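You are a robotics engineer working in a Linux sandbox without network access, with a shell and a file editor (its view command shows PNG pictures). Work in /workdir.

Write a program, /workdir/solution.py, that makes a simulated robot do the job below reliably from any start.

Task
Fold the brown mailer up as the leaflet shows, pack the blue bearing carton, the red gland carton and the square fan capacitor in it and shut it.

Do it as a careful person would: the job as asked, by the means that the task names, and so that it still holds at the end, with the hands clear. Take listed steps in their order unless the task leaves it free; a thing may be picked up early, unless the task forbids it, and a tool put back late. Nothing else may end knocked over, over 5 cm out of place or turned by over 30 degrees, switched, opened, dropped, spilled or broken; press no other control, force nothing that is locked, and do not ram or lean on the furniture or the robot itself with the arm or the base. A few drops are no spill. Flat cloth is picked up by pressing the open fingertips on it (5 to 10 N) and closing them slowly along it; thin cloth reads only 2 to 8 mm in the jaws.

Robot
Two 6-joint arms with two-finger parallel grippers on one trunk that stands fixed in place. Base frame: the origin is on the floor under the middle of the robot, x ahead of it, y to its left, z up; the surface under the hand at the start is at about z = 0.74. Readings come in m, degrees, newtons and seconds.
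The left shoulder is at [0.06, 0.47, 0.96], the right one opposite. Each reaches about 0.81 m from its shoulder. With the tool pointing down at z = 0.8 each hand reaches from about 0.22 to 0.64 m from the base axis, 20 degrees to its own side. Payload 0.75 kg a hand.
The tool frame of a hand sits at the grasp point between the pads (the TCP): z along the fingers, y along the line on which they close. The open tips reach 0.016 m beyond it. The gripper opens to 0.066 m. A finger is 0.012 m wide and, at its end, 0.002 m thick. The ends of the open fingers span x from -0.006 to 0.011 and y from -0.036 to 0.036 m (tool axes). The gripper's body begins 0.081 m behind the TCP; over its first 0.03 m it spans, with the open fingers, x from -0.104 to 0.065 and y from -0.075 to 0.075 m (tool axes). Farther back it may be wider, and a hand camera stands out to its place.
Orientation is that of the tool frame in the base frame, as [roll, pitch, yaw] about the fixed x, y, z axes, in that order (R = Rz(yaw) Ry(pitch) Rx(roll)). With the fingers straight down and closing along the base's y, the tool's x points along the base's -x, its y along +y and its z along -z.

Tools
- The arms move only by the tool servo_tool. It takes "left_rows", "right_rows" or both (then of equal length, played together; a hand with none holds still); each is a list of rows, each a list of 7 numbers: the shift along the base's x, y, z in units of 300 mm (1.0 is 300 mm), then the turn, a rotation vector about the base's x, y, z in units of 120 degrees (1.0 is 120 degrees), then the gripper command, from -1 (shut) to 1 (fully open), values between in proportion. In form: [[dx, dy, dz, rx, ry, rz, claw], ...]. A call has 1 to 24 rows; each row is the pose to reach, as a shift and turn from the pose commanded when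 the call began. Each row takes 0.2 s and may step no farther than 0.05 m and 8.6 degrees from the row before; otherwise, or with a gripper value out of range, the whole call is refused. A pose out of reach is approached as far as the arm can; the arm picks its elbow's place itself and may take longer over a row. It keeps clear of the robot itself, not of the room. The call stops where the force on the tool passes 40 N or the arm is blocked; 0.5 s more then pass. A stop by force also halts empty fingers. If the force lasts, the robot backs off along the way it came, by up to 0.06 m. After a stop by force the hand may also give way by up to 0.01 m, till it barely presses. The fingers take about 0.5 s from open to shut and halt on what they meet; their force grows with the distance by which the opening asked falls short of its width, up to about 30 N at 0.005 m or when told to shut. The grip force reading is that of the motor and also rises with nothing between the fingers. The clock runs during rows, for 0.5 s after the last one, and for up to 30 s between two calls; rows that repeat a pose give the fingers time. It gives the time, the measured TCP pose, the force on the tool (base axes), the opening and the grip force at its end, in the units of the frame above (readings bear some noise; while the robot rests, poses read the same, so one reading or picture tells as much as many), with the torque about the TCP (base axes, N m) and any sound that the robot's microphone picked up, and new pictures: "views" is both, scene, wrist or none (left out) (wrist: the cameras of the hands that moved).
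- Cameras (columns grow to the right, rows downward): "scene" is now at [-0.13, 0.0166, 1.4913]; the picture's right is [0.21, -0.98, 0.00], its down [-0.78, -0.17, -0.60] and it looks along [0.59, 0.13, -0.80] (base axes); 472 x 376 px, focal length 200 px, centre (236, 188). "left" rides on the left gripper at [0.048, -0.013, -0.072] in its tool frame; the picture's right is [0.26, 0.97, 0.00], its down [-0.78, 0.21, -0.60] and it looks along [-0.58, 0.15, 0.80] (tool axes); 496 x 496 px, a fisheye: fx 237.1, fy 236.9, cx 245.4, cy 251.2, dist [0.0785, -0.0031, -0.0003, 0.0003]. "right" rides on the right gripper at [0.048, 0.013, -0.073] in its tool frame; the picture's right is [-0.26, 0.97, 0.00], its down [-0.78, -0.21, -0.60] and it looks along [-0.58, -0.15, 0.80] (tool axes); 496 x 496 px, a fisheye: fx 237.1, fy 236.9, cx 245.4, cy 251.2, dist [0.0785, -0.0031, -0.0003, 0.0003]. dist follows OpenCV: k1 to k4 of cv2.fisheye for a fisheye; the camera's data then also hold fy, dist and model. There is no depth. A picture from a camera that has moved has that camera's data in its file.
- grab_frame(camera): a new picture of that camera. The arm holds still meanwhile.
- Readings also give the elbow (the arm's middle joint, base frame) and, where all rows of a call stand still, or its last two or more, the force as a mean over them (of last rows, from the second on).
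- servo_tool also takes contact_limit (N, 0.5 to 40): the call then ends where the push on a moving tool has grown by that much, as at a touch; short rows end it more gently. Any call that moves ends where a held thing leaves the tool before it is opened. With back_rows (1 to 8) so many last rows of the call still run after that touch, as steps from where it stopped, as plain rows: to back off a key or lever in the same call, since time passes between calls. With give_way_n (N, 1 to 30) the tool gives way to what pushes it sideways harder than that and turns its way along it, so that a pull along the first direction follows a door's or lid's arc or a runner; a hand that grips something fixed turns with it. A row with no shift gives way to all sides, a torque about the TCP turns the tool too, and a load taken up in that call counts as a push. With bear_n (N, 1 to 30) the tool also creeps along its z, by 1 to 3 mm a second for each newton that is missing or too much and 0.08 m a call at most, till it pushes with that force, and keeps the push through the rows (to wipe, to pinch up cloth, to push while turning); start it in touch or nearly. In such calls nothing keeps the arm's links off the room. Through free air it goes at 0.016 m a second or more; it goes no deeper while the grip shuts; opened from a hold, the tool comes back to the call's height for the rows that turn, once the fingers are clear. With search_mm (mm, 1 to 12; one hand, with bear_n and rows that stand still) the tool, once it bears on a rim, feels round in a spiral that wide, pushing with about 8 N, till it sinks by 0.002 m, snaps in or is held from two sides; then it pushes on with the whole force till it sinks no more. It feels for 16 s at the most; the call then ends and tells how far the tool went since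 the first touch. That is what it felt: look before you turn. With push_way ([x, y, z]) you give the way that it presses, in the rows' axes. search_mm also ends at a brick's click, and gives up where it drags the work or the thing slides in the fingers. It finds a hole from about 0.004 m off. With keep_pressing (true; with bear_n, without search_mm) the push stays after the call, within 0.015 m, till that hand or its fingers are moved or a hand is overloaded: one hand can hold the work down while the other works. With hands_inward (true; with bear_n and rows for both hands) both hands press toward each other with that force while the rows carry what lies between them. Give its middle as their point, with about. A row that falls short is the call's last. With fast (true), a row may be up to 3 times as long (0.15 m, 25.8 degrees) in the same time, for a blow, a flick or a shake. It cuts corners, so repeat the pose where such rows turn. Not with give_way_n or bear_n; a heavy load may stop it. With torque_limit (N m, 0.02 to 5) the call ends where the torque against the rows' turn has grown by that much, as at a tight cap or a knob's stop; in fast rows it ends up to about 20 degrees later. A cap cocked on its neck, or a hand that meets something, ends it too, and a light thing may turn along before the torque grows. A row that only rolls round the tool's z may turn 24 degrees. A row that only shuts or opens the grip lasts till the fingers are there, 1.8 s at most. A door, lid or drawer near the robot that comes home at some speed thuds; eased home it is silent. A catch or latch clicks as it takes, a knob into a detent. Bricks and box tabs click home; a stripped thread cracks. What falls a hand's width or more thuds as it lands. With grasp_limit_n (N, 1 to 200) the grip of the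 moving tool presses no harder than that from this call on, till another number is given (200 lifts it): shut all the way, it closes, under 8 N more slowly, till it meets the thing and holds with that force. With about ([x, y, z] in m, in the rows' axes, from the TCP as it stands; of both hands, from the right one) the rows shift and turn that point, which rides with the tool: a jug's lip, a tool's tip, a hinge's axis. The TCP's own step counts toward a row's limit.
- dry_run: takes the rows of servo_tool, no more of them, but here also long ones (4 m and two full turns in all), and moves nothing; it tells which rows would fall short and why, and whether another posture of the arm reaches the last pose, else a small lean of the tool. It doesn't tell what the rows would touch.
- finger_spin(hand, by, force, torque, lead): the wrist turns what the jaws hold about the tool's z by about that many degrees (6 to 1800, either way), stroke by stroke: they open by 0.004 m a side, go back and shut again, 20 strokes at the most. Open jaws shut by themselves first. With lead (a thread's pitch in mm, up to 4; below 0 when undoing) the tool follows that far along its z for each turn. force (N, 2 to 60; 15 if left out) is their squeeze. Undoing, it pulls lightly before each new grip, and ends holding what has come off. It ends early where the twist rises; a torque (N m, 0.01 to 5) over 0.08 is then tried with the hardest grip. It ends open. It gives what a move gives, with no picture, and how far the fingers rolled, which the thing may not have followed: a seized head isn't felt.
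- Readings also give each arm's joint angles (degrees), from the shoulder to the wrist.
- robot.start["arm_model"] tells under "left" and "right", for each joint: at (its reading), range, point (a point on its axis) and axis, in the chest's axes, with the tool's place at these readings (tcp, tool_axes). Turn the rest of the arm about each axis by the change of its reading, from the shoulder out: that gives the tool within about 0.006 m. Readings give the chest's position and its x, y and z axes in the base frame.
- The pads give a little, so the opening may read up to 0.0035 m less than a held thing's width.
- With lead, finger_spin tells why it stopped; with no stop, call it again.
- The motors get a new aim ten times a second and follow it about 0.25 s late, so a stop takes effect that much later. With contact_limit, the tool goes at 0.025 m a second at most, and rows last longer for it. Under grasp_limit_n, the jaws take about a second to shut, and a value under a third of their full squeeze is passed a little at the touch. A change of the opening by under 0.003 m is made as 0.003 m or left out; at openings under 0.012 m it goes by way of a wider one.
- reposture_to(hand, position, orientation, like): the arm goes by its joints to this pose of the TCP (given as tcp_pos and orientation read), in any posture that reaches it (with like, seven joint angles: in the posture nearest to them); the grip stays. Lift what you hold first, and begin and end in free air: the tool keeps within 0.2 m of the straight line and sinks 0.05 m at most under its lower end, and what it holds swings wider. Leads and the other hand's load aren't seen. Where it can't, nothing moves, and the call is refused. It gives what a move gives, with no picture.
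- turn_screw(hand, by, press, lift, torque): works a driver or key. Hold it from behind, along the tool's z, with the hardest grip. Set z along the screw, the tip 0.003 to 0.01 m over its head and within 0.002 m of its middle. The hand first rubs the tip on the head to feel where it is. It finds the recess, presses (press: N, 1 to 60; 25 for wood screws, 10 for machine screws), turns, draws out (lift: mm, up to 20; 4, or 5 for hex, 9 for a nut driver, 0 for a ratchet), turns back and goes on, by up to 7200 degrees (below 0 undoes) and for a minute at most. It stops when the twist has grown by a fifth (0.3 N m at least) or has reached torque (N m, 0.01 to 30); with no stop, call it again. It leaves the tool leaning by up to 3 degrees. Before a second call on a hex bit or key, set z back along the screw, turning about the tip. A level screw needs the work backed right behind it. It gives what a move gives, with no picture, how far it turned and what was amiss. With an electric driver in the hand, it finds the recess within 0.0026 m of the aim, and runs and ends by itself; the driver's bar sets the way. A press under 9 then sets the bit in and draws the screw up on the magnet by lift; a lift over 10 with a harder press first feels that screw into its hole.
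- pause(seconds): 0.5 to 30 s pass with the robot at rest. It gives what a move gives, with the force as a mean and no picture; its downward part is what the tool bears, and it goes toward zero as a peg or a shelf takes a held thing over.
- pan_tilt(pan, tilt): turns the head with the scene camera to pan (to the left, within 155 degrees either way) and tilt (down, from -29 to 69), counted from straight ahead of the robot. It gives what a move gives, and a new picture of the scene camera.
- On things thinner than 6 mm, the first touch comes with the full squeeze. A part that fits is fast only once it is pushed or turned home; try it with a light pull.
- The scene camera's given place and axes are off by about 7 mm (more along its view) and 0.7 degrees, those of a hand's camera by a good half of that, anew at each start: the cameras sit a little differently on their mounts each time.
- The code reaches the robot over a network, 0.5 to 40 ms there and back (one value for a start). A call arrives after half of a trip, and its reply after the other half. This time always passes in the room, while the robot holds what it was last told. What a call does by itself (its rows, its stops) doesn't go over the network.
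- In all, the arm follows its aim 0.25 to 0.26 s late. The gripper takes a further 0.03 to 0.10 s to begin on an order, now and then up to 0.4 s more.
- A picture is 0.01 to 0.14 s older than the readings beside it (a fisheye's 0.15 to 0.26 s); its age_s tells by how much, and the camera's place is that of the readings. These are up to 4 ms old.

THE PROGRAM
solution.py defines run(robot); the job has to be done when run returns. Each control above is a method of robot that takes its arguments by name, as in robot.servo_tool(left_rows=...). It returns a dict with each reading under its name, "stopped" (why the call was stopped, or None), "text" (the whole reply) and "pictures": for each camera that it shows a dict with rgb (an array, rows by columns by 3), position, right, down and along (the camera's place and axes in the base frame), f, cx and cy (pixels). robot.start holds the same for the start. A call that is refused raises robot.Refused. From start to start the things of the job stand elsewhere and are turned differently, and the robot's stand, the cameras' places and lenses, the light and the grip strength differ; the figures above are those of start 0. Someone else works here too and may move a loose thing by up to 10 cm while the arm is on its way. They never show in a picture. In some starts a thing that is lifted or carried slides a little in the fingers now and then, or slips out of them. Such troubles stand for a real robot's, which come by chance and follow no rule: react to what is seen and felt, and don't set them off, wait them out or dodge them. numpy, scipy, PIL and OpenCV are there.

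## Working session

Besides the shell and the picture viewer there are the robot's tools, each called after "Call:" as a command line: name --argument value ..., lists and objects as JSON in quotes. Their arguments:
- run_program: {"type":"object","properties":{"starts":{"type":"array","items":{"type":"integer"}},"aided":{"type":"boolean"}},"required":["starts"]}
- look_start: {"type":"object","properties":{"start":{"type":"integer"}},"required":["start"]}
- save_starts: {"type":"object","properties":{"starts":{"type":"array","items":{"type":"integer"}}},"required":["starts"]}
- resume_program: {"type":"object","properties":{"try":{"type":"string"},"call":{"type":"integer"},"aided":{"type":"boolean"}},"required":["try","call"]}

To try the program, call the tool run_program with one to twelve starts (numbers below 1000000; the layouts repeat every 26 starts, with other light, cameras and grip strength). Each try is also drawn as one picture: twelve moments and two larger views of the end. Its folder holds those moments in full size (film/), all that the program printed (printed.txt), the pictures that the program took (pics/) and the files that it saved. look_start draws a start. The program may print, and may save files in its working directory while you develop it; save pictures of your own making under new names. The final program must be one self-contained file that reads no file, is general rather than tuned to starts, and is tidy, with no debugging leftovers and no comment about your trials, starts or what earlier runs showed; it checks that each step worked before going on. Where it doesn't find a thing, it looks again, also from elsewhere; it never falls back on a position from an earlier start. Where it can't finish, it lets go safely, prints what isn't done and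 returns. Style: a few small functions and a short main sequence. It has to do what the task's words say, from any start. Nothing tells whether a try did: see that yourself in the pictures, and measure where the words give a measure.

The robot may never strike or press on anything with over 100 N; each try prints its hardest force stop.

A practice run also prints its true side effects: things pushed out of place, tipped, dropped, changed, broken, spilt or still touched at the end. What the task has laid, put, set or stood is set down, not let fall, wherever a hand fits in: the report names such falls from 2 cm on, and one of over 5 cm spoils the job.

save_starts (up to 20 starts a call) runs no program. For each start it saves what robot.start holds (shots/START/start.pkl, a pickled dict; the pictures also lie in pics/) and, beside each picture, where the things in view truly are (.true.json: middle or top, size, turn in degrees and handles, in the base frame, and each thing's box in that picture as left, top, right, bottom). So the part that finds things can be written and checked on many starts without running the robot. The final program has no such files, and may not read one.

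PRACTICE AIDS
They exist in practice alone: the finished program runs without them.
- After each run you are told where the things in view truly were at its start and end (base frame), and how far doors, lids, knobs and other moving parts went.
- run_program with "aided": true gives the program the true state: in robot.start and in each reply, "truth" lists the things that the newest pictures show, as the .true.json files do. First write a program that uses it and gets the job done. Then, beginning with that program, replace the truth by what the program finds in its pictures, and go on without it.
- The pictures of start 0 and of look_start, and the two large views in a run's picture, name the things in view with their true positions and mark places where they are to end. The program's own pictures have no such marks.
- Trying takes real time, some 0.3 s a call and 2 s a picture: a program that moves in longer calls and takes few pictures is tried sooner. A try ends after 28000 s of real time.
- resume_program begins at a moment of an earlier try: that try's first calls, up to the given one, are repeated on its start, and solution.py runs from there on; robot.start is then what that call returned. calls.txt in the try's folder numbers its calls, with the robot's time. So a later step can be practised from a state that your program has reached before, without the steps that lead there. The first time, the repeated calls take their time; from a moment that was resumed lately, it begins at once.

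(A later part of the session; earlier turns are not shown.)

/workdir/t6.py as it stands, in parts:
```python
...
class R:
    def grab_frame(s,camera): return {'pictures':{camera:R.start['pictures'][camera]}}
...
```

```bash
cd /workdir && cat > probe_look.py <<'EOF'
import numpy as np
def run(robot):
    seen={}
    for cam in ('scene','right','left'):
        r=robot.grab_frame(camera=cam)
        for t in r.get('truth') or []:
            if 'now' in t: seen[t['name'][13:]]=t['now']
            elif t['name']=='brown mailer': seen['box']=(t['centre'],t['yaw'],t['tilt'])
            elif 'carton' in t['name'] or 'capac' in t['name']: seen[t['name']]=(t['centre'],t['yaw'],t.get('tilt'))
    print(seen)
    r=robot.start
    for h in ('left','right'): print(h,r[h+'_tcp_pos'],r[h+'_orientation'],r[h+'_width'],r[h+'_contact_force'])
EOF
cp probe_look.py solution.py; sed -n 1,330p lib.py
```

```text
import re

import cv2
import numpy as np
from scipy.optimize import least_squares
from scipy.spatial.transform import Rotation

def say(*a): print(*[round(float(x),1) if isinstance(x,(float,np.floating)) else x for x in a])
inv = np.linalg.inv
norm = np.linalg.norm
HANDS = ('left', 'right')
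SIDE = {'left': 1, 'right': -1}
WALLS = {'front': -1, 'back': 1}
UP = np.array([0, 0, 1.])
TABLE = 740.0
BENCH = 390.0
CARD = 3.0
TABLE_COLOUR = (97, 119, 105)
# Colour, length, width and height of what is packed.
ITEMS = {'square fan capacitor': ('black', 47, 30, 17),
         'blue bearing carton': ('blue', 46, 46, 16),
         'red gland carton': ('red', 42, 42, 18)}

class Stuck(Exception):
    """A step did not work, even when tried again."""

# ---------------------------------------------------------------- rigid motions (mm, degrees)

def turn(vector):
    return cv2.Rodrigues(np.radians(np.asarray(vector, float)))[0]

def turn_of(R):
    return Rotation.from_matrix(R[:3, :3]).as_rotvec(degrees=True)

def pose(R=np.eye(3), p=(0, 0, 0)):
    T = np.eye(4)
    T[:3, :3], T[:3, 3] = R, p
    return T

def nudge(x):
    return pose(turn(x[:3]), x[3:])

def about(point, vector):
    R = turn(vector)
    return pose(R, point - R @ point)

def apply(T, points):
    return np.asarray(points, float) @ T[:3, :3].T + T[:3, 3]

def unit(v):
    v = np.asarray(v, float)
    return v / (norm(v, axis=-1, keepdims=True) + 1e-12)

def planar(x, y, yaw):
    return pose(turn([0, 0, yaw]), [x, y, TABLE])

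def yaw_of(T):
    return np.degrees(np.arctan2(T[1, 0], T[0, 0]))

def apart(A, B):
    return norm((A - B)[:3, 3]) + norm(turn_of(A @ inv(B))) * 1.5

def blend(A, B, s, point=np.zeros(3)):
    """The pose a share `s` of the way from A to B, with `point` going straight."""
    R = turn(turn_of(B[:3, :3] @ A[:3, :3].T) * s) @ A[:3, :3]
    return pose(R, (1 - s) * apply(A, point) + s * apply(B, point) - R @ point)

# ---------------------------------------------------------------- cameras

def project(pic, P):
    if 'dist' not in pic:
        return P[..., :2] / np.maximum(P[..., 2:], 1) * pic['f'] + [pic['cx'], pic['cy']]
    r = np.hypot(P[..., 0], P[..., 1]) + 1e-9
    t = np.arctan2(r, P[..., 2])
    bent = t * np.polyval([*pic['dist'][::-1], 1], t * t)
    return P[..., :2] * (bent / r)[..., None] * [pic['f'], pic['fy']] + [pic['cx'], pic['cy']]

def stated_camera(pic):
    R = Rotation.from_matrix(np.array([pic['right'], pic['down'], pic['along']]).T).as_matrix()
    return pose(R, np.array(pic['position']) * 1000)

def sample(image, px, outside=0):
    px = px.astype(np.float32)
    return cv2.remap(image, px[..., 0], px[..., 1], cv2.INTER_LINEAR, borderValue=outside)

def edge_normals(pic, T, P, tangent, outward):
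    """Where points of an edge lie in the picture, and the edge's outward normals there."""
    at = project(pic, apply(T, P))
    n = unit(project(pic, apply(T, P + tangent)) - at)[:, ::-1] * [1, -1]
    return at, n * np.sign(((project(pic, apply(T, P + outward)) - at) * n).sum(1))[:, None]

def find_steps(image, at, n, reach, gate=None):
    """Where the image falls most steeply along each normal: the places and the heights of the steps."""
    o = np.arange(-reach - 1.5, reach + 1.51, .25)
    line = at[:, None] + o[:, None] * n[:, None]
    s = sample(image, line)
    fall = s[:, :-8] - s[:, 8:]
    if gate is not None:
        fall = fall * gate(line[:, :-8], line[:, 8:])
    i, k = fall[:, 2:-2].argmax(1) + 2, np.arange(len(at))
    a, b, c = fall[k, i - 2], fall[k, i], fall[k, i + 2]
    off = o[i + 4] + np.clip(.25 * (a - c) / (a - 2 * b + c - 1e-6), -.5, .5)
    return at + off[:, None] * n, np.where(abs(off) < reach - .1, b, 0)

# ---------------------------------------------------------------- the mailer

def both_v(half):
    return half + [(u, -v) for u, v in half[::-1]]

def both_u(half):
    return half + [(-u, v) for u, v in half[::-1]]

def blank():
    """Each panel: parent, a point of its crease, the crease's axis, outline (u to the lid, v to the left)."""
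    ear = [(59.5, 95), (59.5, 143), (64, 147.3), (101.5, 147.3), (115.5, 123), (118, 95)]
    wing = [(122.5, 87), (123.5, 97), (128, 107), (139.5, 120), (153, 131), (169, 141), (204, 141), (223, 87)]
    tuck = [(229.5, 82.7), (268, 82.8), (277, 79.8), (283.3, 73), (286.3, 62)]
    panels = {
        'base': (None, None, None, both_v([(56.5, 98.2), (-56.5, 98.2)])),
        'back': ('base', (56.5, 0), (0, -1), both_v([(56.5, 95), (119.5, 95)])),
        'front': ('base', (-56.5, 0), (0, 1), both_v([(-56.5, 95), (-119.5, 95), (-119.5, 10), (-112.5, 7)])),
        'lid': ('back', (119.5, 0), (0, -1), both_v([(119.5, 87.3), (229.5, 87.3)])),
        'tuck': ('lid', (229.5, 0), (0, -1), both_v(tuck))}
    for hand, s in SIDE.items():
        for name, parent, v, outline in (
                ('back ear', 'back', 95, ear), ('front ear', 'front', 95, [(-u, v) for u, v in ear]),
                ('wing', 'lid', 87, wing), ('outer', 'base', 98.2, both_u([(58, 98.2), (58, 161.3)])),
                ('top', hand + ' outer', 161.3, both_u([(54.2, 161.3), (54, 168.2)])),
                ('inner', hand + ' top', 168.2, both_u([(54, 168.2), (50.7, 229.7)]))):
            panels[hand + ' ' + name] = (parent, (0, s * v), (s, 0), [(u, s * v) for u, v in outline])
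    return panels

PANELS = blank()
OUTLINES = {name: np.array(p[3], np.float32) for name, p in PANELS.items()}

def panel_frames(angles):
    """Where the creases at these angles take each panel of the flat blank."""
    frames = {'base': np.eye(4)}
    for name, (parent, point, axis, _) in list(PANELS.items())[1:]:
        frames[name] = frames[parent] @ about(np.r_[point, CARD / 2], np.r_[axis, 0] * angles.get(name, 0))
    return frames

def within(outline, p):
    return cv2.pointPolygonTest(outline, (float(p[0]), float(p[1])), False) >= 0

def rim(name, step=4):
    """Points along a panel's outline with their outward normals."""
    q, out = OUTLINES[name], []
    for a, b in zip(q, np.roll(q, -1, 0)):
        n, count = unit([b[1] - a[1], a[0] - b[0]]), int(norm(b - a) / step)
        n *= -1 if within(q, (a + b) / 2 + n * .3) else 1
        out += [[*(a + (b - a) * (k + .5) / count), CARD, *n, 0] for k in range(count)]
    return np.array(out)

RIMS = {name: rim(name, 3) for name in PANELS}
FLAT_RIM = np.array([r for name in PANELS for r in rim(name)
                     if not any(within(q, r[:2] + r[3:5] * d) for q in OUTLINES.values() for d in (1, 3, 6))])

# ---------------------------------------------------------------- seeing

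def balanced(rgb):
    """The picture with its warmth and brightness set by the table's top."""
    r, g, b = np.log(cv2.GaussianBlur(rgb.astype(np.float32), (0, 0), 2) + 4).transpose(2, 0, 1)
    top = (g - (r + b) / 2 > .07) & (g - r > .04) & (g > 4)
    gain = np.log(TABLE_COLOUR / np.median(rgb[top], 0)) if top.sum() > 500 else np.zeros(3)
    return (rgb * np.exp([gain[0], (gain[0] + gain[2]) / 2, gain[2]])).astype(np.float32)

def colours(rgb):
    """How much each pixel looks like the green top, like card, white, blue, red or black: each from 0 to 1."""
    r, g, b = np.log(cv2.GaussianBlur(rgb, (0, 0), .8) + 4).transpose(2, 0, 1)
    over = lambda value, least, span=.08: np.clip((value - least) / span, 0, 1)
    out = {'blue': over(b - np.maximum(g, r), .12), 'red': over(r - g, .3) * over(b - g, -.22),
           'white': over(np.minimum(r, b), 4.9, .2)}
    out['card'] = over(r - b, .2) * (1 - out['red']) * (r > g)
    out['green'] = over(g - r, .04) * (1 - out['blue'])
    out['white'] *= (1 - out['card']) * (1 - out['green'])
    tint, top = g - (r + b) / 2, out['green'] > .5
    plain = (1 - out['card']) * (1 - out['red']) * (1 - out['blue'])
    out['grey'] = over(np.median(np.r_[tint[top], .15]) - tint, .075, .05) * plain
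    out['black'] = out['grey'] * over(np.median(np.r_[g[top], 4.7]) - g, .15, .15)
    return out

def card_shade(rgb):
    """+1 where a picture shows card, -1 where it shows the green top or anything pale, 0 where it can't tell."""
    seen = colours(rgb)
    return seen['card'] - seen['green'] - seen['white']

def top_view(pic, camera, centre, size, step, z=TABLE + CARD):
    """A picture laid out on a level plane, with the place of each of its pixels."""
    axes = (middle + np.arange(-half, half + step / 2, step) for middle, half in zip(centre, np.broadcast_to(size, 2)))
    X, Y = np.meshgrid(*axes, indexing='ij')
    P = np.stack([X, Y, np.full_like(X, z)], -1)
    return sample(pic['rgb'].astype(np.float32), project(pic, apply(inv(camera), P)), TABLE_COLOUR), P

def search(view, faces, shade, centre, size, yaws, step, rim=20, barred=lambda P: 0):
    """Where on the table a body, seen from the camera, best covers the pixels that `shade` rates high; and how well."""
    eye = view[1][:3, 3]
    cast = lambda P: (eye + (P - eye) * (eye[2] - TABLE) / (eye[2] - P[:, 2:]))[:, :2] - centre
    shadows = {yaw: [cast(apply(planar(*centre, yaw), face)) / step for face in faces] for yaw in yaws}
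    half = int(max(abs(q).max() for shadow in shadows.values() for q in shadow) + 2 * rim / step)
    rgb, P = top_view(*view, centre, (half + np.floor_divide(size, step)) * step, step, TABLE)
    rating, best = shade(rgb).astype(np.float32), (None, -np.inf)
    for yaw, shadow in shadows.items():
        shape = np.zeros((2 * half + 1,) * 2, np.float32)
        for q in shadow:
            cv2.fillPoly(shape, [np.round((q[:, ::-1] + half) * 16).astype(np.int32)], 1, shift=4)
        shape -= cv2.GaussianBlur(shape, (0, 0), rim / step)
        score = cv2.matchTemplate(rating, shape, cv2.TM_CCORR) / abs(shape).sum() - barred(P[half:-half, half:-half])
        i, j = np.unravel_index(score.argmax(), score.shape)
        if score[i, j] > best[1]:
            best = planar(*P[i + half, j + half, :2], yaw), float(score[i, j])
    return best

def search_mailer(view, angles, centre, size, yaws):
    frames = panel_frames(angles)
    faces = [apply(frames[name], np.c_[q, np.full(len(q), CARD)]) for name, q in OUTLINES.items()]
    return search(view, faces, card_shade, centre, size, yaws, 4)

def search_item(view, name, centre, size, step, **options):
    colour, length, width, height = ITEMS[name]
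    def shade(rgb):
        seen = colours(rgb)
        near = lambda mask: cv2.dilate(cv2.blur(mask, (int(4 / step),) * 2), np.ones((int(40 / step) | 1,) * 2))
        if step == 1:
            seen['black'] = seen['grey'] * (1 - seen['white'])
        own = (seen['grey'] + seen['red'] + seen['blue']) * near(seen[colour])
        if colour == 'black':
            own *= 1 - near(seen['red'] + seen['blue'])
        return own - (1 - own) * (1 - .7 * seen['white'])
    foot = np.array([[1, 1, 0], [-1, 1, 0], [-1, -1, 0], [1, -1, 0]]) * [length / 2, width / 2, 0]
    top = foot + [0, 0, height]
    faces = [top] + [np.array([foot[k - 1], foot[k], top[k], top[k - 1]]) for k in range(4)]
    yaws = np.arange(0, 90 if length == width else 180, 2.5 * step)
    return search(view, faces, shade, centre, size, yaws, step, 8, **options)

def free_depth(view):
    """How far back the table is free in the middle, up to the leaflet's foot."""
    rgb, P = top_view(*view, (700, 0), (160, 240), 4, TABLE)
    white = cv2.morphologyEx((colours(rgb)['white'] > .5).astype(np.uint8), cv2.MORPH_OPEN, np.ones((2, 15)))
    return P[(white > 0) & (abs(P[..., 1]) < 150), 0].min(initial=850)

def fit_flat(pic, T, reaches=(12, 6, 3, 2), spread=(4, 20)):
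    """The flat blank in the camera's frame, from a guess T; with the fit's information matrix and its points."""
    rgb, guess = pic['rgb'].astype(np.float32), T
    red = cv2.GaussianBlur(rgb[..., 0] - .5 * rgb[..., 1], (0, 0), .6)
    lit = cv2.erode((cv2.GaussianBlur(rgb.max(2), (0, 0), 1) > 66).astype(np.float32), np.ones((3, 3)))
    N = FLAT_RIM[:, 3:]
    for reach in reaches:
        P = FLAT_RIM[:, :3].copy()
        P[((inv(T)[:3, 3] - P) * N).sum(1) > 0, 2] = 0
        at, n = edge_normals(pic, T, P, np.cross(N, [0, 0, 1]), N)
        seen, height = find_steps(red, at, n, reach)
        ok = (height > 12) & (sample(lit, (seen + n * 3)[None])[0] > .9)
        def misfit(x):
            U = nudge(x) @ T
            off = U @ inv(guess)
            return np.r_[((project(pic, apply(U, P[ok])) - seen[ok]) * n[ok]).sum(1),
                         turn_of(off) / spread[0] * .3, off[:3, 3] / spread[1] * .3]
        fit = least_squares(misfit, np.zeros(6), loss='cauchy', f_scale=max(.4, reach / 5))
        T = nudge(fit.x) @ T
    return T, fit.jac.T @ fit.jac, int((abs(fit.fun[:-6]) < .6).sum())

def cover(pic, T, frames):
    """The pixels that the mailer covers, with its base at T in the camera's frame."""
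    mask = np.zeros(pic['rgb'].shape[:2], np.float32)
    for name, points in RIMS.items():
        for z in (0, CARD):
            P = apply(T @ frames[name], points[:, :3] * [1, 1, z / CARD])
            P = P[P[:, 2] > .2 * norm(P, axis=1)]
            if len(P) > 2:
                cv2.fillPoly(mask, [np.round(project(pic, P) * 16).astype(np.int32)], 1, shift=4)
    return mask

def outline_matches(pic, T, frames, reach):
    """Points of each panel on the mailer's outline, and where the picture shows that outline."""
    rgb, mask, out = pic['rgb'].astype(np.float32), cover(pic, T, frames), {}
    warmth, card = cv2.GaussianBlur(rgb[..., 0] - rgb[..., 2], (0, 0), .6), colours(rgb)['card']
    leaves_card = lambda a, b: (sample(card, a + (a - b) * .4) > .5) * (sample(card, b + (b - a) * .7) < .5)
    lit = cv2.erode((cv2.GaussianBlur(rgb.max(2), (0, 0), 1) > 60).astype(np.float32), np.ones((3, 3)))
    for name, points in RIMS.items():
        U, P, N = T @ frames[name], points[:, :3].copy(), points[:, 3:]
        eye = inv(U)[:3, 3]
        P[(((eye - P) * N).sum(1) > 0) == (eye[2] > 0), 2] = 0
        at, n = edge_normals(pic, U, P, np.cross(N, [0, 0, 1]), N)
        seen, height = find_steps(warmth, at, n, reach, leaves_card)
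        free = sample(mask, at[:, None] + n[:, None] * np.array([2, 3.5, 5])[:, None]).max(1) == 0
        ok = free & (height > 12) & (sample(lit, (seen + n * 3)[None])[0] > .9) & (apply(U, P)[:, 2] > 10)
        out[name] = P[ok], seen[ok], n[ok]
    return out

def fit_mailer(views, box, angles, free, reaches=(12, 6, 3, 2)):
    """The mailer's place on the table and the angles of the creases named in `free`, from its outline in the views."""
    def state(x):
        changed = {name: angles.get(name, 0) + a for name, a in zip(free, x[3:])}
        return box @ nudge([0, 0, x[2], x[0], x[1], 0]), {**angles, **changed}
    def bases(x):
        slips = x[3 + len(free):].reshape(-1, 3)
        return [nudge(np.r_[slip, 0, 0, 0]) @ inv(camera) @ state(x)[0] for (_, camera), slip in zip(views, slips)]
    def misfit(x):
        frames = panel_frames(state(x)[1])
        return np.concatenate([((project(pic, apply(T @ frames[name], P)) - seen) * n).sum(1)
                               for (pic, _), T, found in zip(views, bases(x), matches)
                               for name, (P, seen, n) in found.items() if len(P)] + [np.zeros(0)])
    spread = np.r_[10, 10, 5, np.full(len(free), 15), np.full(3 * len(views), .04)]
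    x = np.zeros(len(spread))
    for reach in reaches:
        matches = [outline_matches(pic, T, panel_frames(state(x)[1]), reach) for (pic, _), T in zip(views, bases(x))]
        scale = max(.5, reach / 4)
        cost = lambda x: np.r_[np.arctan(misfit(x) / scale) * scale, x / spread * .5]
        x = least_squares(cost, x, x_scale=spread, max_nfev=8).x
    return state(x)

def search_angle(views, box, angles, name, choices):
    """The angle of one crease at which the mailer best covers the card that the views show."""
    shades = [card_shade(pic['rgb'].astype(np.float32)) for pic, _ in views]
    scores = [sum((cover(pic, inv(camera) @ box, panel_frames({**angles, name: a})) * shade).sum()
                  for (pic, camera), shade in zip(views, shades)) for a in choices]
    return choices[int(np.argmax(scores))]

# ---------------------------------------------------------------- the arms

TIP = np.array([3., 0, 16])
OPEN = 66.
# For each joint: how far it trails by its friction, and its stiffness in N m a degree.
DEAD_BAND = np.array([.2, 1.1, .45, .25, .25, .25])
STIFFNESS = np.array([1.5, 4.6, 6, .3, 1.2, .3])
JOINTS = [0, 1, 3, 4, 5, 6]
# Where a hand looks at the flat blank from: place, heading, lean and roll.
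STATIONS = [([50, 150, 160], -30, -15, 0), ([-10, 150, 105], -60, 0, 0), ([100, 170, 100], -100, 0, 0),
            ([10, 140, 80], -100, 45, 0), ([70, 150, 80], -10, -15, 0), ([40, 130, 80], -80, 10, -60)]
```

Call:
resume_program --try "077_start5202" --call 746 --aided true

```text
start 5202: the program ran to its end; ended at 1213 s after 3 calls; force stops 0; side effects: none; picture: runs/078_start5202/film.png
truly, at the start (base frame, m): brown mailer middle [0.265, 0.025, 0.741], turned -108.0 degrees; blue bearing carton middle [0.446, 0.383, 0.748], turned -71.0 degrees; brown mailer inside top [0.269, 0.024, 0.743], turned -108.0 degrees; red gland carton middle [0.489, 0.257, 0.749], turned -172.0 degrees; square fan capacitor middle [0.387, -0.239, 0.748], turned -104.0 degrees; brown mailer right back ear middle [0.31, -0.116, 0.741], turned to 0.0 degrees (shut 90.0, open 0.0); brown mailer right lid wing middle [0.397, -0.135, 0.741], turned to 0.0 degrees (shut 90.0, open 0.0); brown mailer back wall middle [0.349, -0.003, 0.741], turned to -0.0 degrees (shut 90.0, open 0.0); brown mailer lid middle [0.431, -0.03, 0.741], turned to -0.0 degrees (shut 90.0, open 0.0); brown mailer right outer wall middle [0.224, -0.098, 0.741], turned to -0.0 degrees (shut 90.0, open 0.0); brown mailer right wall top middle [0.213, -0.132, 0.741], turned to 0.0 degrees (shut 90.0, open 0.0); brown mailer right inner wall middle [0.203, -0.164, 0.741], turned to 0.0 degrees (shut 90.0, open 0.0); brown mailer tuck flap middle [0.51, -0.056, 0.741], turned to -0.0 degrees (shut 90.0, open 0.0); brown mailer right front ear middle [0.145, -0.062, 0.741], turned to -0.0 degrees (shut 90.0, open 0.0); brown mailer left lid wing middle [0.466, 0.074, 0.741], turned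 to 0.0 degrees (shut 90.0, open 0.0); brown mailer left back ear middle [0.385, 0.111, 0.741], turned to 0.0 degrees (shut 90.0, open 0.0)
truly, at the end (base frame, m): brown mailer middle [0.371, -0.004, 0.741], turned -89.0 degrees; blue bearing carton middle [0.349, -0.037, 0.751], turned 91.0 degrees; brown mailer inside top [0.375, -0.004, 0.743], turned -89.0 degrees; red gland carton middle [0.348, 0.028, 0.752], turned 1.0 degrees; square fan capacitor middle [0.397, -0.004, 0.751], turned 96.0 degrees; brown mailer left lid wing middle [0.423, 0.107, 0.86], turned to 0.1 degrees (shut 90.0, open 0.0); brown mailer right lid wing middle [0.429, -0.113, 0.86], turned to -3.1 degrees (shut 90.0, open 0.0); brown mailer right wall top middle [0.373, -0.1, 0.805], turned to 90.2 degrees (shut 90.0, open 0.0); brown mailer left wall top middle [0.369, 0.091, 0.805], turned to 83.1 degrees (shut 90.0, open 0.0); brown mailer left back ear middle [0.4, 0.091, 0.771], turned to 89.5 degrees (shut 90.0, open 0.0); brown mailer right outer wall middle [0.373, -0.103, 0.773], turned to 89.6 degrees (shut 90.0, open 0.0); brown mailer left outer wall middle [0.369, 0.094, 0.773], turned to 89.6 degrees (shut 90.0, open 0.0); brown mailer right inner wall middle [0.373, -0.096, 0.774], turned to 89.2 degrees (shut 90.0, open 0.0); brown mailer left inner wall middle [0.369, 0.087, 0.774], turned to 96.2 degrees (shut 90.0, open 0.0); brown mailer right front ear middle [0.341, -0.1, 0.772], turned to 89.5 degrees (shut 90.0, open 0.0); brown mailer left front ear middle [0.337, 0.09, 0.772], turned to 89.5 degrees (shut 90.0, open 0.0)
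truly, parts that move: brown mailer right back ear turns from 90 (shut) to 0 (open) degrees: 0 at the start, -33.4 to 171.1 on the way, 89.5 at the end; brown mailer right lid wing turns from 90 (shut) to 0 (open) degrees: 0 at the start, -8 to 0.5 on the way, -3.1 at the end; brown mailer back wall turns from 90 (shut) to 0 (open) degrees: -0 at the start, -0.2 to 149.5 on the way, 90.4 at the end; brown mailer lid turns from 90 (shut) to 0 (open) degrees: -0 at the start, -0.2 to 6.6 on the way, 1 at the end; brown mailer right outer wall turns from 90 (shut) to 0 (open) degrees: -0 at the start, -0.2 to 90.5 on the way, 89.6 at the end; brown mailer right wall top turns from 90 (shut) to 0 (open) degrees: 0 at the start, 0 to 99.3 on the way, 90.2 at the end; brown mailer right inner wall turns from 90 (shut) to 0 (open) degrees: 0 at the start, 0 to 112 on the way, 89.2 at the end; brown mailer tuck flap turns from 90 (shut) to 0 (open) degrees: -0 at the start, -0 to 109.6 on the way, 62.8 at the end
{'box': ([0.371, -0.004, 0.741], -89.0, 0), 'blue bearing carton': ([0.349, -0.037, 0.751], 91.0, 0), 'red gland carton': ([0.348, 0.028, 0.752], 1.0, 0), 'square fan capacitor': ([0.397, -0.004, 0.751], 96.0, 0), 'left lid wing': 0.1, 'right lid wing': -3.1, 'right wall top': 90.2, 'left wall top': 83.1, 'left back ear': 89.5, 'right outer wall': 89.6, 'left outer wall': 89.6, 'right inner wall': 89.2, 'left inner wall': 96.2, 'left front ear': 89.5, 'tuck flap': 62.8, 'right front ear': 89.5}
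left [0.4073, 0.1957, 0.9166] [-172.3, 72.3, 92.7] 0.0359 [1.7, 0.7, -2.0]
right [0.3979, -0.2053, 0.9056] [176.5, 70.3, -88.3] 0.0363 [-2.5, -0.8, -3.4]
```

Call:
resume_program --try "077_start5202" --call 757 --aided true

```text
start 5202: the program ran to its end; ended at 1238 s after 3 calls; force stops 1, the hardest at 40 N; side effects: spares box right dust is still touched; spares box left dust is still touched; picture: runs/079_start5202/film.png
truly, at the start (base frame, m): brown mailer middle [0.265, 0.025, 0.741], turned -108.0 degrees; blue bearing carton middle [0.446, 0.383, 0.748], turned -71.0 degrees; brown mailer inside top [0.269, 0.024, 0.743], turned -108.0 degrees; red gland carton middle [0.489, 0.257, 0.749], turned -172.0 degrees; square fan capacitor middle [0.387, -0.239, 0.748], turned -104.0 degrees; brown mailer right back ear middle [0.31, -0.116, 0.741], turned to 0.0 degrees (shut 90.0, open 0.0); brown mailer right lid wing middle [0.397, -0.135, 0.741], turned to 0.0 degrees (shut 90.0, open 0.0); brown mailer back wall middle [0.349, -0.003, 0.741], turned to -0.0 degrees (shut 90.0, open 0.0); brown mailer lid middle [0.431, -0.03, 0.741], turned to -0.0 degrees (shut 90.0, open 0.0); brown mailer right outer wall middle [0.224, -0.098, 0.741], turned to -0.0 degrees (shut 90.0, open 0.0); brown mailer right wall top middle [0.213, -0.132, 0.741], turned to 0.0 degrees (shut 90.0, open 0.0); brown mailer right inner wall middle [0.203, -0.164, 0.741], turned to 0.0 degrees (shut 90.0, open 0.0); brown mailer tuck flap middle [0.51, -0.056, 0.741], turned to -0.0 degrees (shut 90.0, open 0.0); brown mailer right front ear middle [0.145, -0.062, 0.741], turned to -0.0 degrees (shut 90.0, open 0.0); brown mailer left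 lid wing middle [0.466, 0.074, 0.741], turned to 0.0 degrees (shut 90.0, open 0.0); brown mailer left back ear middle [0.385, 0.111, 0.741], turned to 0.0 degrees (shut 90.0, open 0.0)
truly, at the end (base frame, m): brown mailer middle [0.409, -0.046, 0.76], turned -96.0 degrees; blue bearing carton middle [0.378, -0.072, 0.766], turned 83.0 degrees; red gland carton middle [0.385, -0.008, 0.763], turned -6.0 degrees; square fan capacitor middle [0.428, -0.046, 0.775], turned 88.0 degrees; brown mailer left lid wing middle [0.402, 0.049, 0.845], turned to 87.2 degrees (shut 90.0, open 0.0); brown mailer right lid wing middle [0.383, -0.125, 0.858], turned to 87.2 degrees (shut 90.0, open 0.0); brown mailer left wall top middle [0.406, 0.054, 0.815], turned to 82.6 degrees (shut 90.0, open 0.0); brown mailer right wall top middle [0.386, -0.135, 0.829], turned to 89.0 degrees (shut 90.0, open 0.0); brown mailer left front ear middle [0.381, 0.054, 0.776], turned to 89.5 degrees (shut 90.0, open 0.0); brown mailer left inner wall middle [0.411, 0.047, 0.786], turned to 96.6 degrees (shut 90.0, open 0.0); brown mailer left outer wall middle [0.412, 0.054, 0.784], turned to 89.6 degrees (shut 90.0, open 0.0); brown mailer right front ear middle [0.362, -0.135, 0.79], turned to 89.5 degrees (shut 90.0, open 0.0); brown mailer right outer wall middle [0.392, -0.141, 0.799], turned to 89.5 degrees (shut 90.0, open 0.0); brown mailer right inner wall middle [0.393, -0.134, 0.798], turned to 90.3 degrees (shut 90.0, open 0.0); brown mailer lid middle [0.408, -0.038, 0.869], turned to 36.7 degrees (shut 90.0, open 0.0); brown mailer tuck flap middle [0.339, -0.029, 0.9], turned to 48.3 degrees (shut 90.0, open 0.0)
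truly, parts that move: brown mailer right back ear turns from 90 (shut) to 0 (open) degrees: 0 at the start, 0 to 0 on the way, 0 at the end; brown mailer right lid wing turns from 90 (shut) to 0 (open) degrees: 0 at the start, -3.1 to 95.2 on the way, 87.2 at the end; brown mailer back wall turns from 90 (shut) to 0 (open) degrees: -0 at the start, -0 to -0 on the way, -0 at the end; brown mailer lid turns from 90 (shut) to 0 (open) degrees: -0 at the start, -0 to 36.7 on the way, 36.7 at the end; brown mailer right outer wall turns from 90 (shut) to 0 (open) degrees: -0 at the start, -0 to 89.6 on the way, 89.5 at the end; brown mailer right wall top turns from 90 (shut) to 0 (open) degrees: 0 at the start, 0 to 90.2 on the way, 89 at the end; brown mailer right inner wall turns from 90 (shut) to 0 (open) degrees: 0 at the start, 0 to 90.3 on the way, 90.3 at the end; brown mailer tuck flap turns from 90 (shut) to 0 (open) degrees: -0 at the start, -0 to 62.8 on the way, 48.3 at the end
{'box': ([0.409, -0.046, 0.76], -96.0, 13), 'blue bearing carton': ([0.378, -0.072, 0.766], 83.0, 13), 'red gland carton': ([0.385, -0.008, 0.763], -6.0, 13), 'square fan capacitor': ([0.428, -0.046, 0.775], 88.0, 13), 'left lid wing': 87.2, 'right lid wing': 87.2, 'left wall top': 82.6, 'right wall top': 89.0, 'left front ear': 89.5, 'left inner wall': 96.6, 'left outer wall': 89.6, 'right front ear': 89.5, 'right outer wall': 89.5, 'right inner wall': 90.3, 'left back ear': 89.5, 'lid': 36.7, 'tuck flap': 48.3, 'front wall': 89.5}
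left [0.3618, 0.0466, 0.8551] [-154.0, 79.3, -167.0] 0.0027 [-0.4, -0.8, 2.2]
right [0.3328, -0.1121, 0.8823] [-179.6, 73.9, -150.6] 0.0328 [-3.0, -5.8, 4.9]
```

```bash
cd /workdir && sed -n 330,693p lib.py
```

```text
            ([10, 140, 80], -100, 45, 0), ([70, 150, 80], -10, -15, 0), ([40, 130, 80], -80, 10, -60)]

# The hand in its own axes: corners of its body, boxes round its parts, and sections of a finger and its drive.
BODY = np.array([[30, 76, -72], [30, -76, -72], [-38, 76, -72], [-38, -76, -72], [66, 0, -70],
                 [-113, 22, -94], [-113, -22, -94]])
BULK = np.array([[[-15, -52, -20], [16, 52, 16]], [[-27, -62, -72], [30, 62, -20]],
                 [[-38, -76, -103], [30, 76, -72]], [[30, -31, -92], [66, 31, -70]],
                 [[-113, -22, -135], [-38, 22, -94]], [[-37, -37, -230], [37, 37, -103]]])
FINGER = np.array([[[-2, 0, 16], [8, 0, 16], [8, 2, 16], [-2, 2, 16]],
                   [[-27, 6, -50], [26, 6, -50], [26, 30, -50], [-27, 30, -50]],
                   [[-27, 6, -66], [20, 6, -66], [20, 75, -62], [-27, 75, -66]],
                   [[-5, 20, -32], [20, 20, -32], [20, 75, -32], [-5, 75, -32]]])
LEANS = (0, 12, -12, 25, -25, 38)

def finger_edges(width):
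    """Points on the outline of both fingers as the hand's camera sees it, with tangents and outward ways."""
    out = []
    for s in (1, -1):
        a, b, inner, heel, outer, core = (np.array([x, s * (y + width / 2), z]) for x, y, z in (
            (8, 0, 16), (-1.8, 0, 16), (-23.5, 6, -44.5), (8, 2.1, 16), (16.2, 19.6, -24.5), (2, 4, 0)))
        for p, q, span in ((a, b, (.25, .75, 5)), (b, inner, (.08, .9, 14)), (heel, outer, (.08, .8, 14))):
            out += [[p + t * (q - p), unit(q - p), (p + t * (q - p) - core) * .1] for t in np.linspace(*span)]
    return np.array(out).transpose(1, 0, 2)

class Arm:
    """An arm's joints and camera, with the zero errors and the sag that have been measured on it."""
    load = borne = np.zeros(3)
    contact = TIP

    def __init__(self, name, start):
        self.name, self.side = name, SIDE[name]
        model, chest = start['arm_model'][name], np.array(start['chest position'])
        self.zero, self.limits = np.array(model['at'])[JOINTS], np.array(model['range'])[JOINTS]
        self.points = (np.array(model['point'])[JOINTS] + chest) * 1000
        self.axes = unit(np.array(model['axis'])[JOINTS])
        axes = Rotation.from_matrix(np.array(model['tool_axes']).T).as_matrix()
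        self.tool = pose(axes, (model['tcp'] + chest) * 1000)
        self.offsets, self.bias, self.grip = np.zeros(6), np.array([0, -1., 0, 0, 0, 0]), OPEN
        self.read(start)
        self.mount = inv(self.reading) @ stated_camera(start['pictures'][name])
        self.mount[:3, 3] = 48.3, -12.8 * self.side, -73
        self.command, self.aim, self.trail = self.reading, self.q, np.zeros(6)

    def forward(self, q, jacobian=False):
        T, points, axes = np.eye(4), [], []
        for point, axis, angle in zip(self.points, self.axes, q - self.zero):
            points.append(apply(T, point))
            axes.append(T[:3, :3] @ axis)
            T = T @ about(point, axis * angle)
        T = T @ self.tool
        if jacobian:
            return T, np.vstack([np.transpose(axes), np.radians(np.cross(axes, T[:3, 3] - points).T)])
        return T

    def inverse(self, X, q, spare=0):
        weights = np.array([3, 3, 3, 1, 1, 1])
        for _ in range(25):
            T, J = self.forward(q, True)
            e, J = np.r_[turn_of(X[:3, :3] @ T[:3, :3].T), X[:3, 3] - T[:3, 3]] * weights, J * weights[:, None]
            if abs(e).max() < .01:
                break
            step = np.linalg.solve(J.T @ J + .01 * np.eye(6), J.T @ e)
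            q = q + step * min(1, 15 / abs(step).max())
            q[:5] = np.clip(q[:5], *self.limits[:5].T)
        return np.r_[q[:5], np.clip(q[5], *self.limits[5] + [spare, -spare])]

    def solve(self, X):
        """Joint angles for a pose, with the wrist the way it is now, and whether they reach it with ease."""
        q = self.q + self.offsets
        for s in (.5, 1):
            q = self.inverse(blend(self.pose, X, s), q, -720)
        q[5] = (q[5] + 180) % 360 - 180
        spare = np.minimum(q - self.limits[:, 0], self.limits[:, 1] - q)
        return q, norm((self.forward(q) - X)[:3, 3]) < .5 and (spare > [5, 5, 20, 5, 5, 15]).all() and abs(q[4]) > 12

    def read(self, reply):
        R = Rotation.from_euler('xyz', reply[self.name + '_orientation'], degrees=True).as_matrix()
        self.reading = pose(R, np.array(reply[self.name + '_tcp_pos']) * 1000)
        self.q = self.inverse(self.reading, np.array(reply[self.name + '_joint angles'])[JOINTS])
        self.width = reply[self.name + '_width'] * 1000

    @property
    def pose(self):
        return self.forward(self.q + self.offsets)

    @property
    def target(self):
        return self.forward(self.aim + self.offsets)

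    def shortfall(self, X):
        return apply(X, TIP) - apply(self.pose, TIP)

    def fit_mount(self, pic):
        """Find how the camera sits on the hand from the fingers' outline in its picture."""
        green = cv2.GaussianBlur(pic['rgb'][..., 1].astype(np.float32), (0, 0), .6)
        x, (P, tangent, outward) = np.zeros(6), finger_edges(self.width)
        for reach in (16, 8, 4, 2):
            at, n = edge_normals(pic, inv(self.mount @ nudge(x)), P, tangent, outward)
            seen, height = find_steps(-green, at, n, reach, lambda a, b: sample(green, a) < 85)
            ok = height > 15
            def misfit(x):
                T = inv(self.mount @ nudge(x))
                return np.r_[((project(pic, apply(T, P[ok])) - seen[ok]) * n[ok]).sum(1), x / [1, 1, 1, 6, 6, 12]]
            x = least_squares(misfit, x, loss='cauchy', f_scale=max(.4, reach / 5)).x
        self.mount = self.mount @ nudge(x)

def tool(at, along, across, point=TIP):
    """The hand's pose with its `point` at `at`, the fingers pointing `along` and closing `across`."""
    z = unit(along)
    y = unit(across - z * (z @ across))
    R = np.array([np.cross(y, z), y, z]).T
    return pose(R, at - R @ point)

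def hand_at(at, yaw, lean=0, roll=0, point=TIP):
    """Fingers down, leaning by `lean` toward the heading `yaw`, and rolled about themselves."""
    R = turn([0, 0, yaw]) @ turn([0, -lean, 0]) @ np.diag([-1., 1, -1]) @ turn([0, 0, roll])
    return pose(R, at - R @ point)

class Cell:
    """The robot, and what is known of the mailer and the items."""
    squeeze, carrying, clicks = 200, None, 0

    def __init__(self, robot):
        self.robot, self.reply = robot, robot.start
        self.arms = {name: Arm(name, robot.start) for name in HANDS}
        self.box, self.scene_fix, self.angles, self.items = None, np.eye(4), {}, {}

    def take(self, reply):
        self.reply = reply
        self.clicks += ''.join(re.findall('heard:.*', reply['text'])).count('click')
        for arm in self.arms.values():
            arm.read(reply)

    def jump(self, name, X, over=False):
        """Go to a pose by the joints, with the wrist the usual way or turned over; by rows if that is refused."""
        arm = self.arms[name]
        q = arm.inverse(X, arm.q + arm.offsets)
        if (q[4] < 0) != over:
            q = np.r_[q[:3], q[3] % 360 - 180, -q[4], q[5] % 360 - 180]
        arm.aim = arm.inverse(X, q) - arm.offsets
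        if not self.order(arm, arm.forward(arm.aim + arm.bias), arm.aim):
            arm.aim = arm.q
            self.swing(name, X)
        if (arm.q[4] < 0) != over:
            raise Stuck(f'the {name} wrist would not turn over')

    def order(self, arm, command, like):
        """Command a pose outright, where rows only give shifts from the last command; False if it is refused."""
        arm.command, angles = command, Rotation.from_matrix(command[:3, :3]).as_euler('xyz', degrees=True)
        try:
            self.take(self.robot.reposture_to(hand=arm.name, position=list(command[:3, 3] / 1000),
                                              orientation=list(angles), like=list(np.insert(like, 2, 0))))
        except self.robot.Refused:
            arm.command = arm.reading
            return False
        return True

    def move(self, speed=150, hold=2, **paths):
        """Lead the fingertips through poses; a pose may come paired with the opening to reach there."""
        paths = {name: path if isinstance(path, list) else [path] for name, path in paths.items()}
        paths = {name: [p if isinstance(p, tuple) else (p, None) for p in path] for name, path in paths.items()}
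        last = {name: (self.arms[name].target, self.arms[name].grip) for name in paths}
        steps = {name: [] for name in paths}
        for k in range(max(map(len, paths.values()))):
            legs = {}
            for name, path in paths.items():
                X, grip = path[min(k, len(path) - 1)]
                legs[name] = last[name], (last[name][0] if X is None else X, last[name][1] if grip is None else grip)
                last[name] = legs[name][1]
            count = int(max(max(norm(apply(A, TIP) - apply(B, TIP)) / speed / .2, norm(turn_of(B @ inv(A))) / 5.5,
                                abs(g - h) / 25) for (A, g), (B, h) in legs.values()) + .999) or 1
            for name, ((A, g), (B, h)) in legs.items():
                steps[name] += [(blend(A, B, s, TIP), g + s * (h - g)) for s in np.arange(1, count + 1) / count]
        return self.play({name: self.commands(self.arms[name], s, hold) for name, s in steps.items()})

    def commands(self, arm, steps, hold):
        """Poses to command so that the joints, which trail by their friction, pass through the steps."""
        out = []
        for X, grip in steps + steps[-1:] * hold:
            q = arm.inverse(X, arm.aim + arm.offsets, 8) - arm.offsets
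            arm.trail = np.clip(arm.trail + (q - arm.aim) * 10, -1, 1)
            arm.aim, arm.grip = q, grip
            arm.borne = arm.borne + np.clip(arm.load - arm.borne, -3, 3)
            T, J = arm.forward(q, True)
            torques = J[:3].T @ np.cross(T[:3, :3] @ arm.contact, arm.borne) + np.degrees(J[3:]).T @ arm.borne
            out.append((arm.forward(q + arm.trail * DEAD_BAND + arm.bias + torques / 1000 / STIFFNESS), grip))
        return out

    def subdivide(self, commands):
        """The same commands with steps short enough for a row."""
        out = {name: [(self.arms[name].command, None)] for name in commands}
        for row in zip(*commands.values()):
            legs = [(poses, poses[-1][0], X, grip) for poses, (X, grip) in zip(out.values(), row)]
            count = int(max(max(norm((B - A)[:3, 3]) / 48, norm(turn_of(B @ inv(A))) / 8.3) for _, A, B, _ in legs)) + 1
            for poses, A, B, grip in legs:
                poses += [(blend(A, B, (k + 1) / count), grip) for k in range(count)]
        return {name: poses[1:] for name, poses in out.items()}

    def play(self, commands):
        """Send the commands as rows; False if cut short. A stop resets both hands' commands, so they are set anew."""
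        for _ in range(40):
            commands, rows = self.subdivide(commands), {}
            for name, todo in commands.items():
                last = self.arms[name].command
                rows[name + '_rows'] = [[*(X[:3, 3] - last[:3, 3]) / 300, *turn_of(X @ inv(last)) / 120,
                                         float(np.clip(grip / OPEN * 2 - 1, -1, 1))] for X, grip in todo[:24]]
            self.take(self.robot.servo_tool(**rows, grasp_limit_n=self.squeeze))
            cut = self.reply['stopped'] or 'out of reach' in self.reply['text']
            slip = None if self.carrying else re.search(r'row (\d+).*held thing left', self.reply['text'])
            for name, arm in self.arms.items():
                todo = commands.get(name)
                if todo is None:
                    if cut:
                        self.order(arm, arm.command, arm.q)
                elif slip:
                    self.order(arm, todo[int(slip[1]) - 1][0], arm.q)
                elif cut:
                    arm.aim = arm.q
                    self.order(arm, arm.forward(arm.q + arm.bias), arm.q)
                else:
                    arm.command = todo[:24][-1][0]
            if cut and not slip:
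                return False
            commands = {name: todo[int(slip[1]) - 1 if slip else 24:] for name, todo in commands.items()}
            if not any(commands.values()):
                return True
        return False

    def swing(self, name, X, grip=None):
        """Go straight to a pose, turning the hand the way round that the wrist allows."""
        arm = self.arms[name]
        start, q = arm.target, arm.solve(X)[0]
        path = [(arm.forward(q * s + (1 - s) * (arm.aim + arm.offsets))[:3, :3], apply(blend(start, X, s, TIP), TIP))
                for s in (.25, .5, .75)]
        return self.go(**{name: [(pose(R, p - R @ TIP), grip) for R, p in path] + [X]})

    def go(self, speed=150, within=1.5, **paths):
        """Move through free air, and make up for what the soft joints fall short."""
        done = self.move(speed, **paths)
        goals = {name: self.arms[name].target for name in paths}
        for _ in range(3):
            for name in goals if done else ():
                arm = self.arms[name]
                arm.bias = np.clip(arm.bias + np.clip(arm.aim - arm.q, -1, 1) * .8 * (abs(arm.trail) > .9), -3, 3)
            goals = {name: X for name, X in goals.items() if norm(self.arms[name].shortfall(X)) > within}
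            if not done or not goals:
                break
            for name in goals:
                self.arms[name].aim = self.arms[name].q
            done = self.move(**goals)
        return done

    def push(self, name, path, speed=40, most=10, within=1.5):
        """Lead a hand through poses and openings against a light spring, aiming beyond each by what it falls short."""
        extra = np.zeros(3)
        for X, grip in path:
            for _ in range(3):
                self.move(speed, **{name: (pose(p=extra) @ X, grip)})
                short = self.arms[name].shortfall(X)
                extra = np.clip(extra + short * .8, -most, most)
                if norm(short) < within:
                    break
            say('push', short, extra)

    def view(self, name):
        """A new picture, with its camera's pose."""
        pic = self.robot.grab_frame(camera=name)['pictures'][name]
        arm = self.arms.get(name)
        camera = arm.pose @ arm.mount if arm else stated_camera(pic) @ self.scene_fix
        return {**pic, 'rgb': balanced(pic['rgb'])}, camera

    def bare_view(self, name):
        """A new view with the hands painted over in the table's colour."""
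        pic, camera = self.view(name)
        if name != 'scene':
            cv2.circle(pic['rgb'], (int(pic['cx']), int(pic['cy'])), 330, TABLE_COLOUR, 140)
            pic['rgb'][-70:] = TABLE_COLOUR
        for arm in self.arms.values():
            fingers = [(np.linspace(*ends, 9).reshape(-1, 3) + [0, arm.width / 2, 0]) * [1, s, 1]
                       for s in (1, -1) for ends in (FINGER[:2], FINGER[2:])]
            for part in fingers + [np.vstack([BODY, BODY - [0, 0, 60]])] * (arm.name != name):
                P = apply(inv(camera) @ arm.pose, part)
                P = P[P[:, 2] > .1 * norm(P, axis=1)]
                if len(P):
                    hull = cv2.convexHull(project(pic, P).astype(np.int32))
                    cv2.polylines(cv2.fillConvexPoly(pic['rgb'], hull, TABLE_COLOUR), [hull], True, TABLE_COLOUR, 10)
        return pic, camera

    def sight(self):
        """The scene camera's view and the mailer's rough place; if it isn't near, the head turns to look for it."""
        around = lambda size, yaws: search_mailer(scene, self.angles, self.box[:2, 3], size, yaw_of(self.box) + yaws)
        for pan in (None, 20, -20, 0):
            if pan is not None:
                self.take(self.robot.pan_tilt(pan=pan, tilt=54))
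            scene = self.view('scene')
            here = around(12, np.arange(-3, 4, 3))[1]
            there, elsewhere = around(140 if pan is None else 220, np.arange(-32, 33, 4))
            if max(here, elsewhere) > .2:
                return scene, there if elsewhere > here + .04 else self.box
        raise Stuck('the mailer is no longer in front of the robot')

    def look(self, hands=(), free=(), search={}):
        """Bring the mailer's place, and the creases named, up to date; tells by how much its place changed."""
        before, (scene, box), views = self.box, self.sight(), [self.view(name) for name in hands]
        box = fit_mailer([scene], box, self.angles, free, (4, 3, 2))[0]
        if apart(box, self.box) > 5:
            self.box = box
        for name, choices in search.items():
            self.angles[name] = search_angle(views + [scene], self.box, self.angles, name, choices)
        free = [*free, *search]
        while hands:
            box, angles = fit_mailer(views, self.box, self.angles, free)
            steady = [name for name in free if abs(angles[name] - self.angles.get(name, 0)) < 18]
            if steady == free:
                self.box, self.angles = box, angles
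                break
            say('wild', {name: round(angles[name]) for name in free})
            free = steady
        return apart(before, self.box)

    def survey(self):
        """Look at the flat blank from several stations and fit the joints' zero errors to what is seen."""
        middle, sightings = np.array([np.clip(self.box[0, 3], 320, 360), self.box[1, 3] / 3, TABLE]), []
        for k, (at, yaw, lean, roll) in enumerate(STATIONS):
            self.go(within=30, **{name: (hand_at(middle + np.multiply(at, [1, s, 1]), s * yaw, lean, s * roll), OPEN)
                                  for name, s in SIDE.items()})
            for name, arm in self.arms.items():
                pic, camera = self.view(name)
                if k == 0:
                    arm.fit_mount(pic)
                    camera = arm.pose @ arm.mount
                yaws = yaw_of(self.box) + np.arange(-10, 11, 2)
                guess, _ = search_mailer((pic, camera), {}, self.box[:2, 3], 60, yaws)
                T, information, count = fit_flat(pic, inv(camera) @ guess)
                if count > 60:
                    sightings.append((name, arm.q, T, information))
        return self.adjust(sightings)

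    def align_scene(self):
        """Fit the scene camera's mounting to the flat blank, whose place the hands have measured."""
        pic, camera = self.view('scene')
        T = fit_flat(pic, inv(camera) @ self.box, (9, 5, 3, 2), (1.5, 4))[0]
        self.scene_fix = self.scene_fix @ inv(camera) @ self.box @ inv(T)

    def adjust(self, sightings):
        """Fit the joints' zero errors and the blank's place to the sightings, leaving out those that don't agree."""
        x = np.r_[self.arms['left'].offsets, self.arms['right'].offsets, self.box[:2, 3], yaw_of(self.box)]
        slack = np.diag(np.square([.12, .12, .12, .6, .6, .6]))
        def misfit(x):
            out = [x[:12] / np.tile([1, 1, 1, 2, 2, 4], 2)]
            for name, q, T, information in sightings:
                arm, offsets = self.arms[name], x[:6] if name == 'left' else x[6:12]
                off = inv(arm.forward(q + offsets) @ arm.mount) @ planar(*x[12:]) @ inv(T)
                out.append(np.linalg.cholesky(inv(inv(information) * .3 + slack)).T @ np.r_[turn_of(off), off[:3, 3]])
            return np.concatenate(out)
        while all(sum(sighting[0] == name for sighting in sightings) >= 4 for name in HANDS):
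            fit = least_squares(misfit, x, loss='soft_l1', f_scale=2)
            x, errors = fit.x, norm(fit.fun[12:].reshape(-1, 6), axis=1)
            say('adjust', x, errors)
            if errors.max() < 5:
                self.arms['left'].offsets, self.arms['right'].offsets, self.box = x[:6], x[6:12], planar(*x[12:])
                return True
            del sightings[errors.argmax()]
        return False
```

```bash
cd /workdir && ls runs/079_start5202/pics runs/078_start5202/pics && python3 - <<'EOF'
from PIL import Image
import glob
W=Image.new('RGB',(1500,1000))
for j,d in enumerate(('078','079')):
    fs=sorted(glob.glob(f'runs/{d}_start5202/pics/*.png'))
    sc=[f for f in fs if 'scene' in f][-1]; l=[f for f in fs if 'left' in f][-1]; r=[f for f in fs if 'right' in f][-1]
    W.paste(Image.open(sc).convert('RGB').crop((161,85,311,235)).resize((500,500),Image.LANCZOS),(0,500*j))
    W.paste(Image.open(l).convert('RGB'),(500,500*j)); W.paste(Image.open(r).convert('RGB'),(1000,500*j))
W.save('v/a.png')
EOF
```

```text
runs/078_start5202/pics:
808_right.json
808_right.png
809_scene.json
809_scene.png
810_right.json
810_right.png
811_left.json
811_left.png

runs/079_start5202/pics:
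822_scene.json
822_scene.png
823_right.json
823_right.png
824_left.json
824_left.png
```

View /workdir/v/a.png

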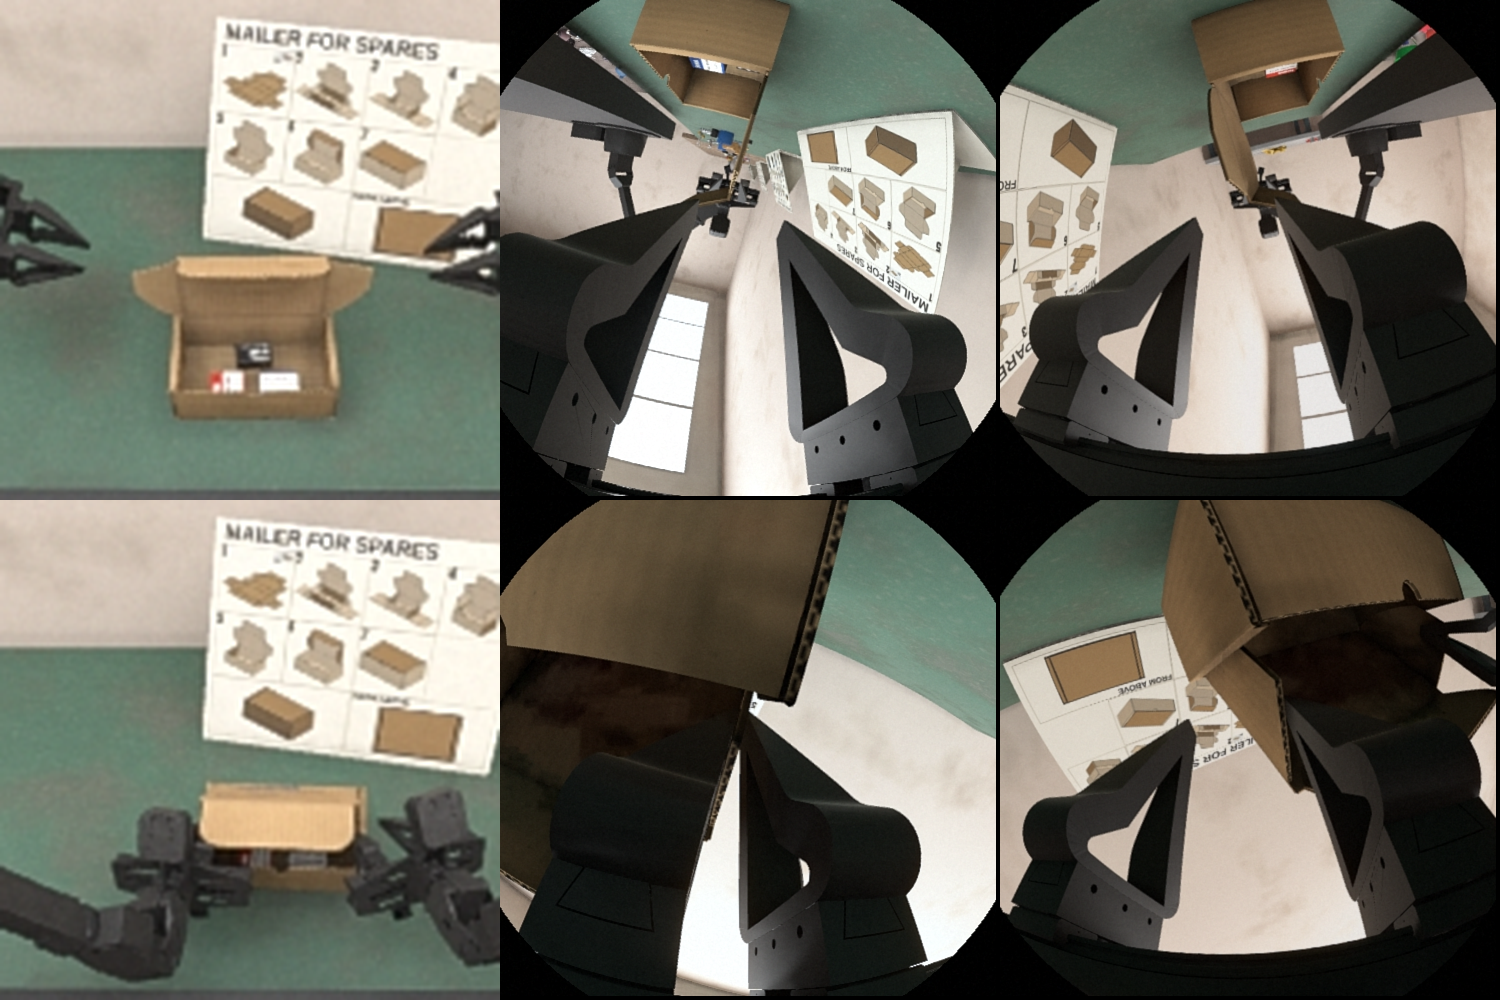

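```bash
cd /workdir && cat >> probe_look.py <<'EOF'
    print(r['text'][:1500])
    print(r['stopped'])
EOF
cp probe_look.py solution.py
```

```text
(no output)
```

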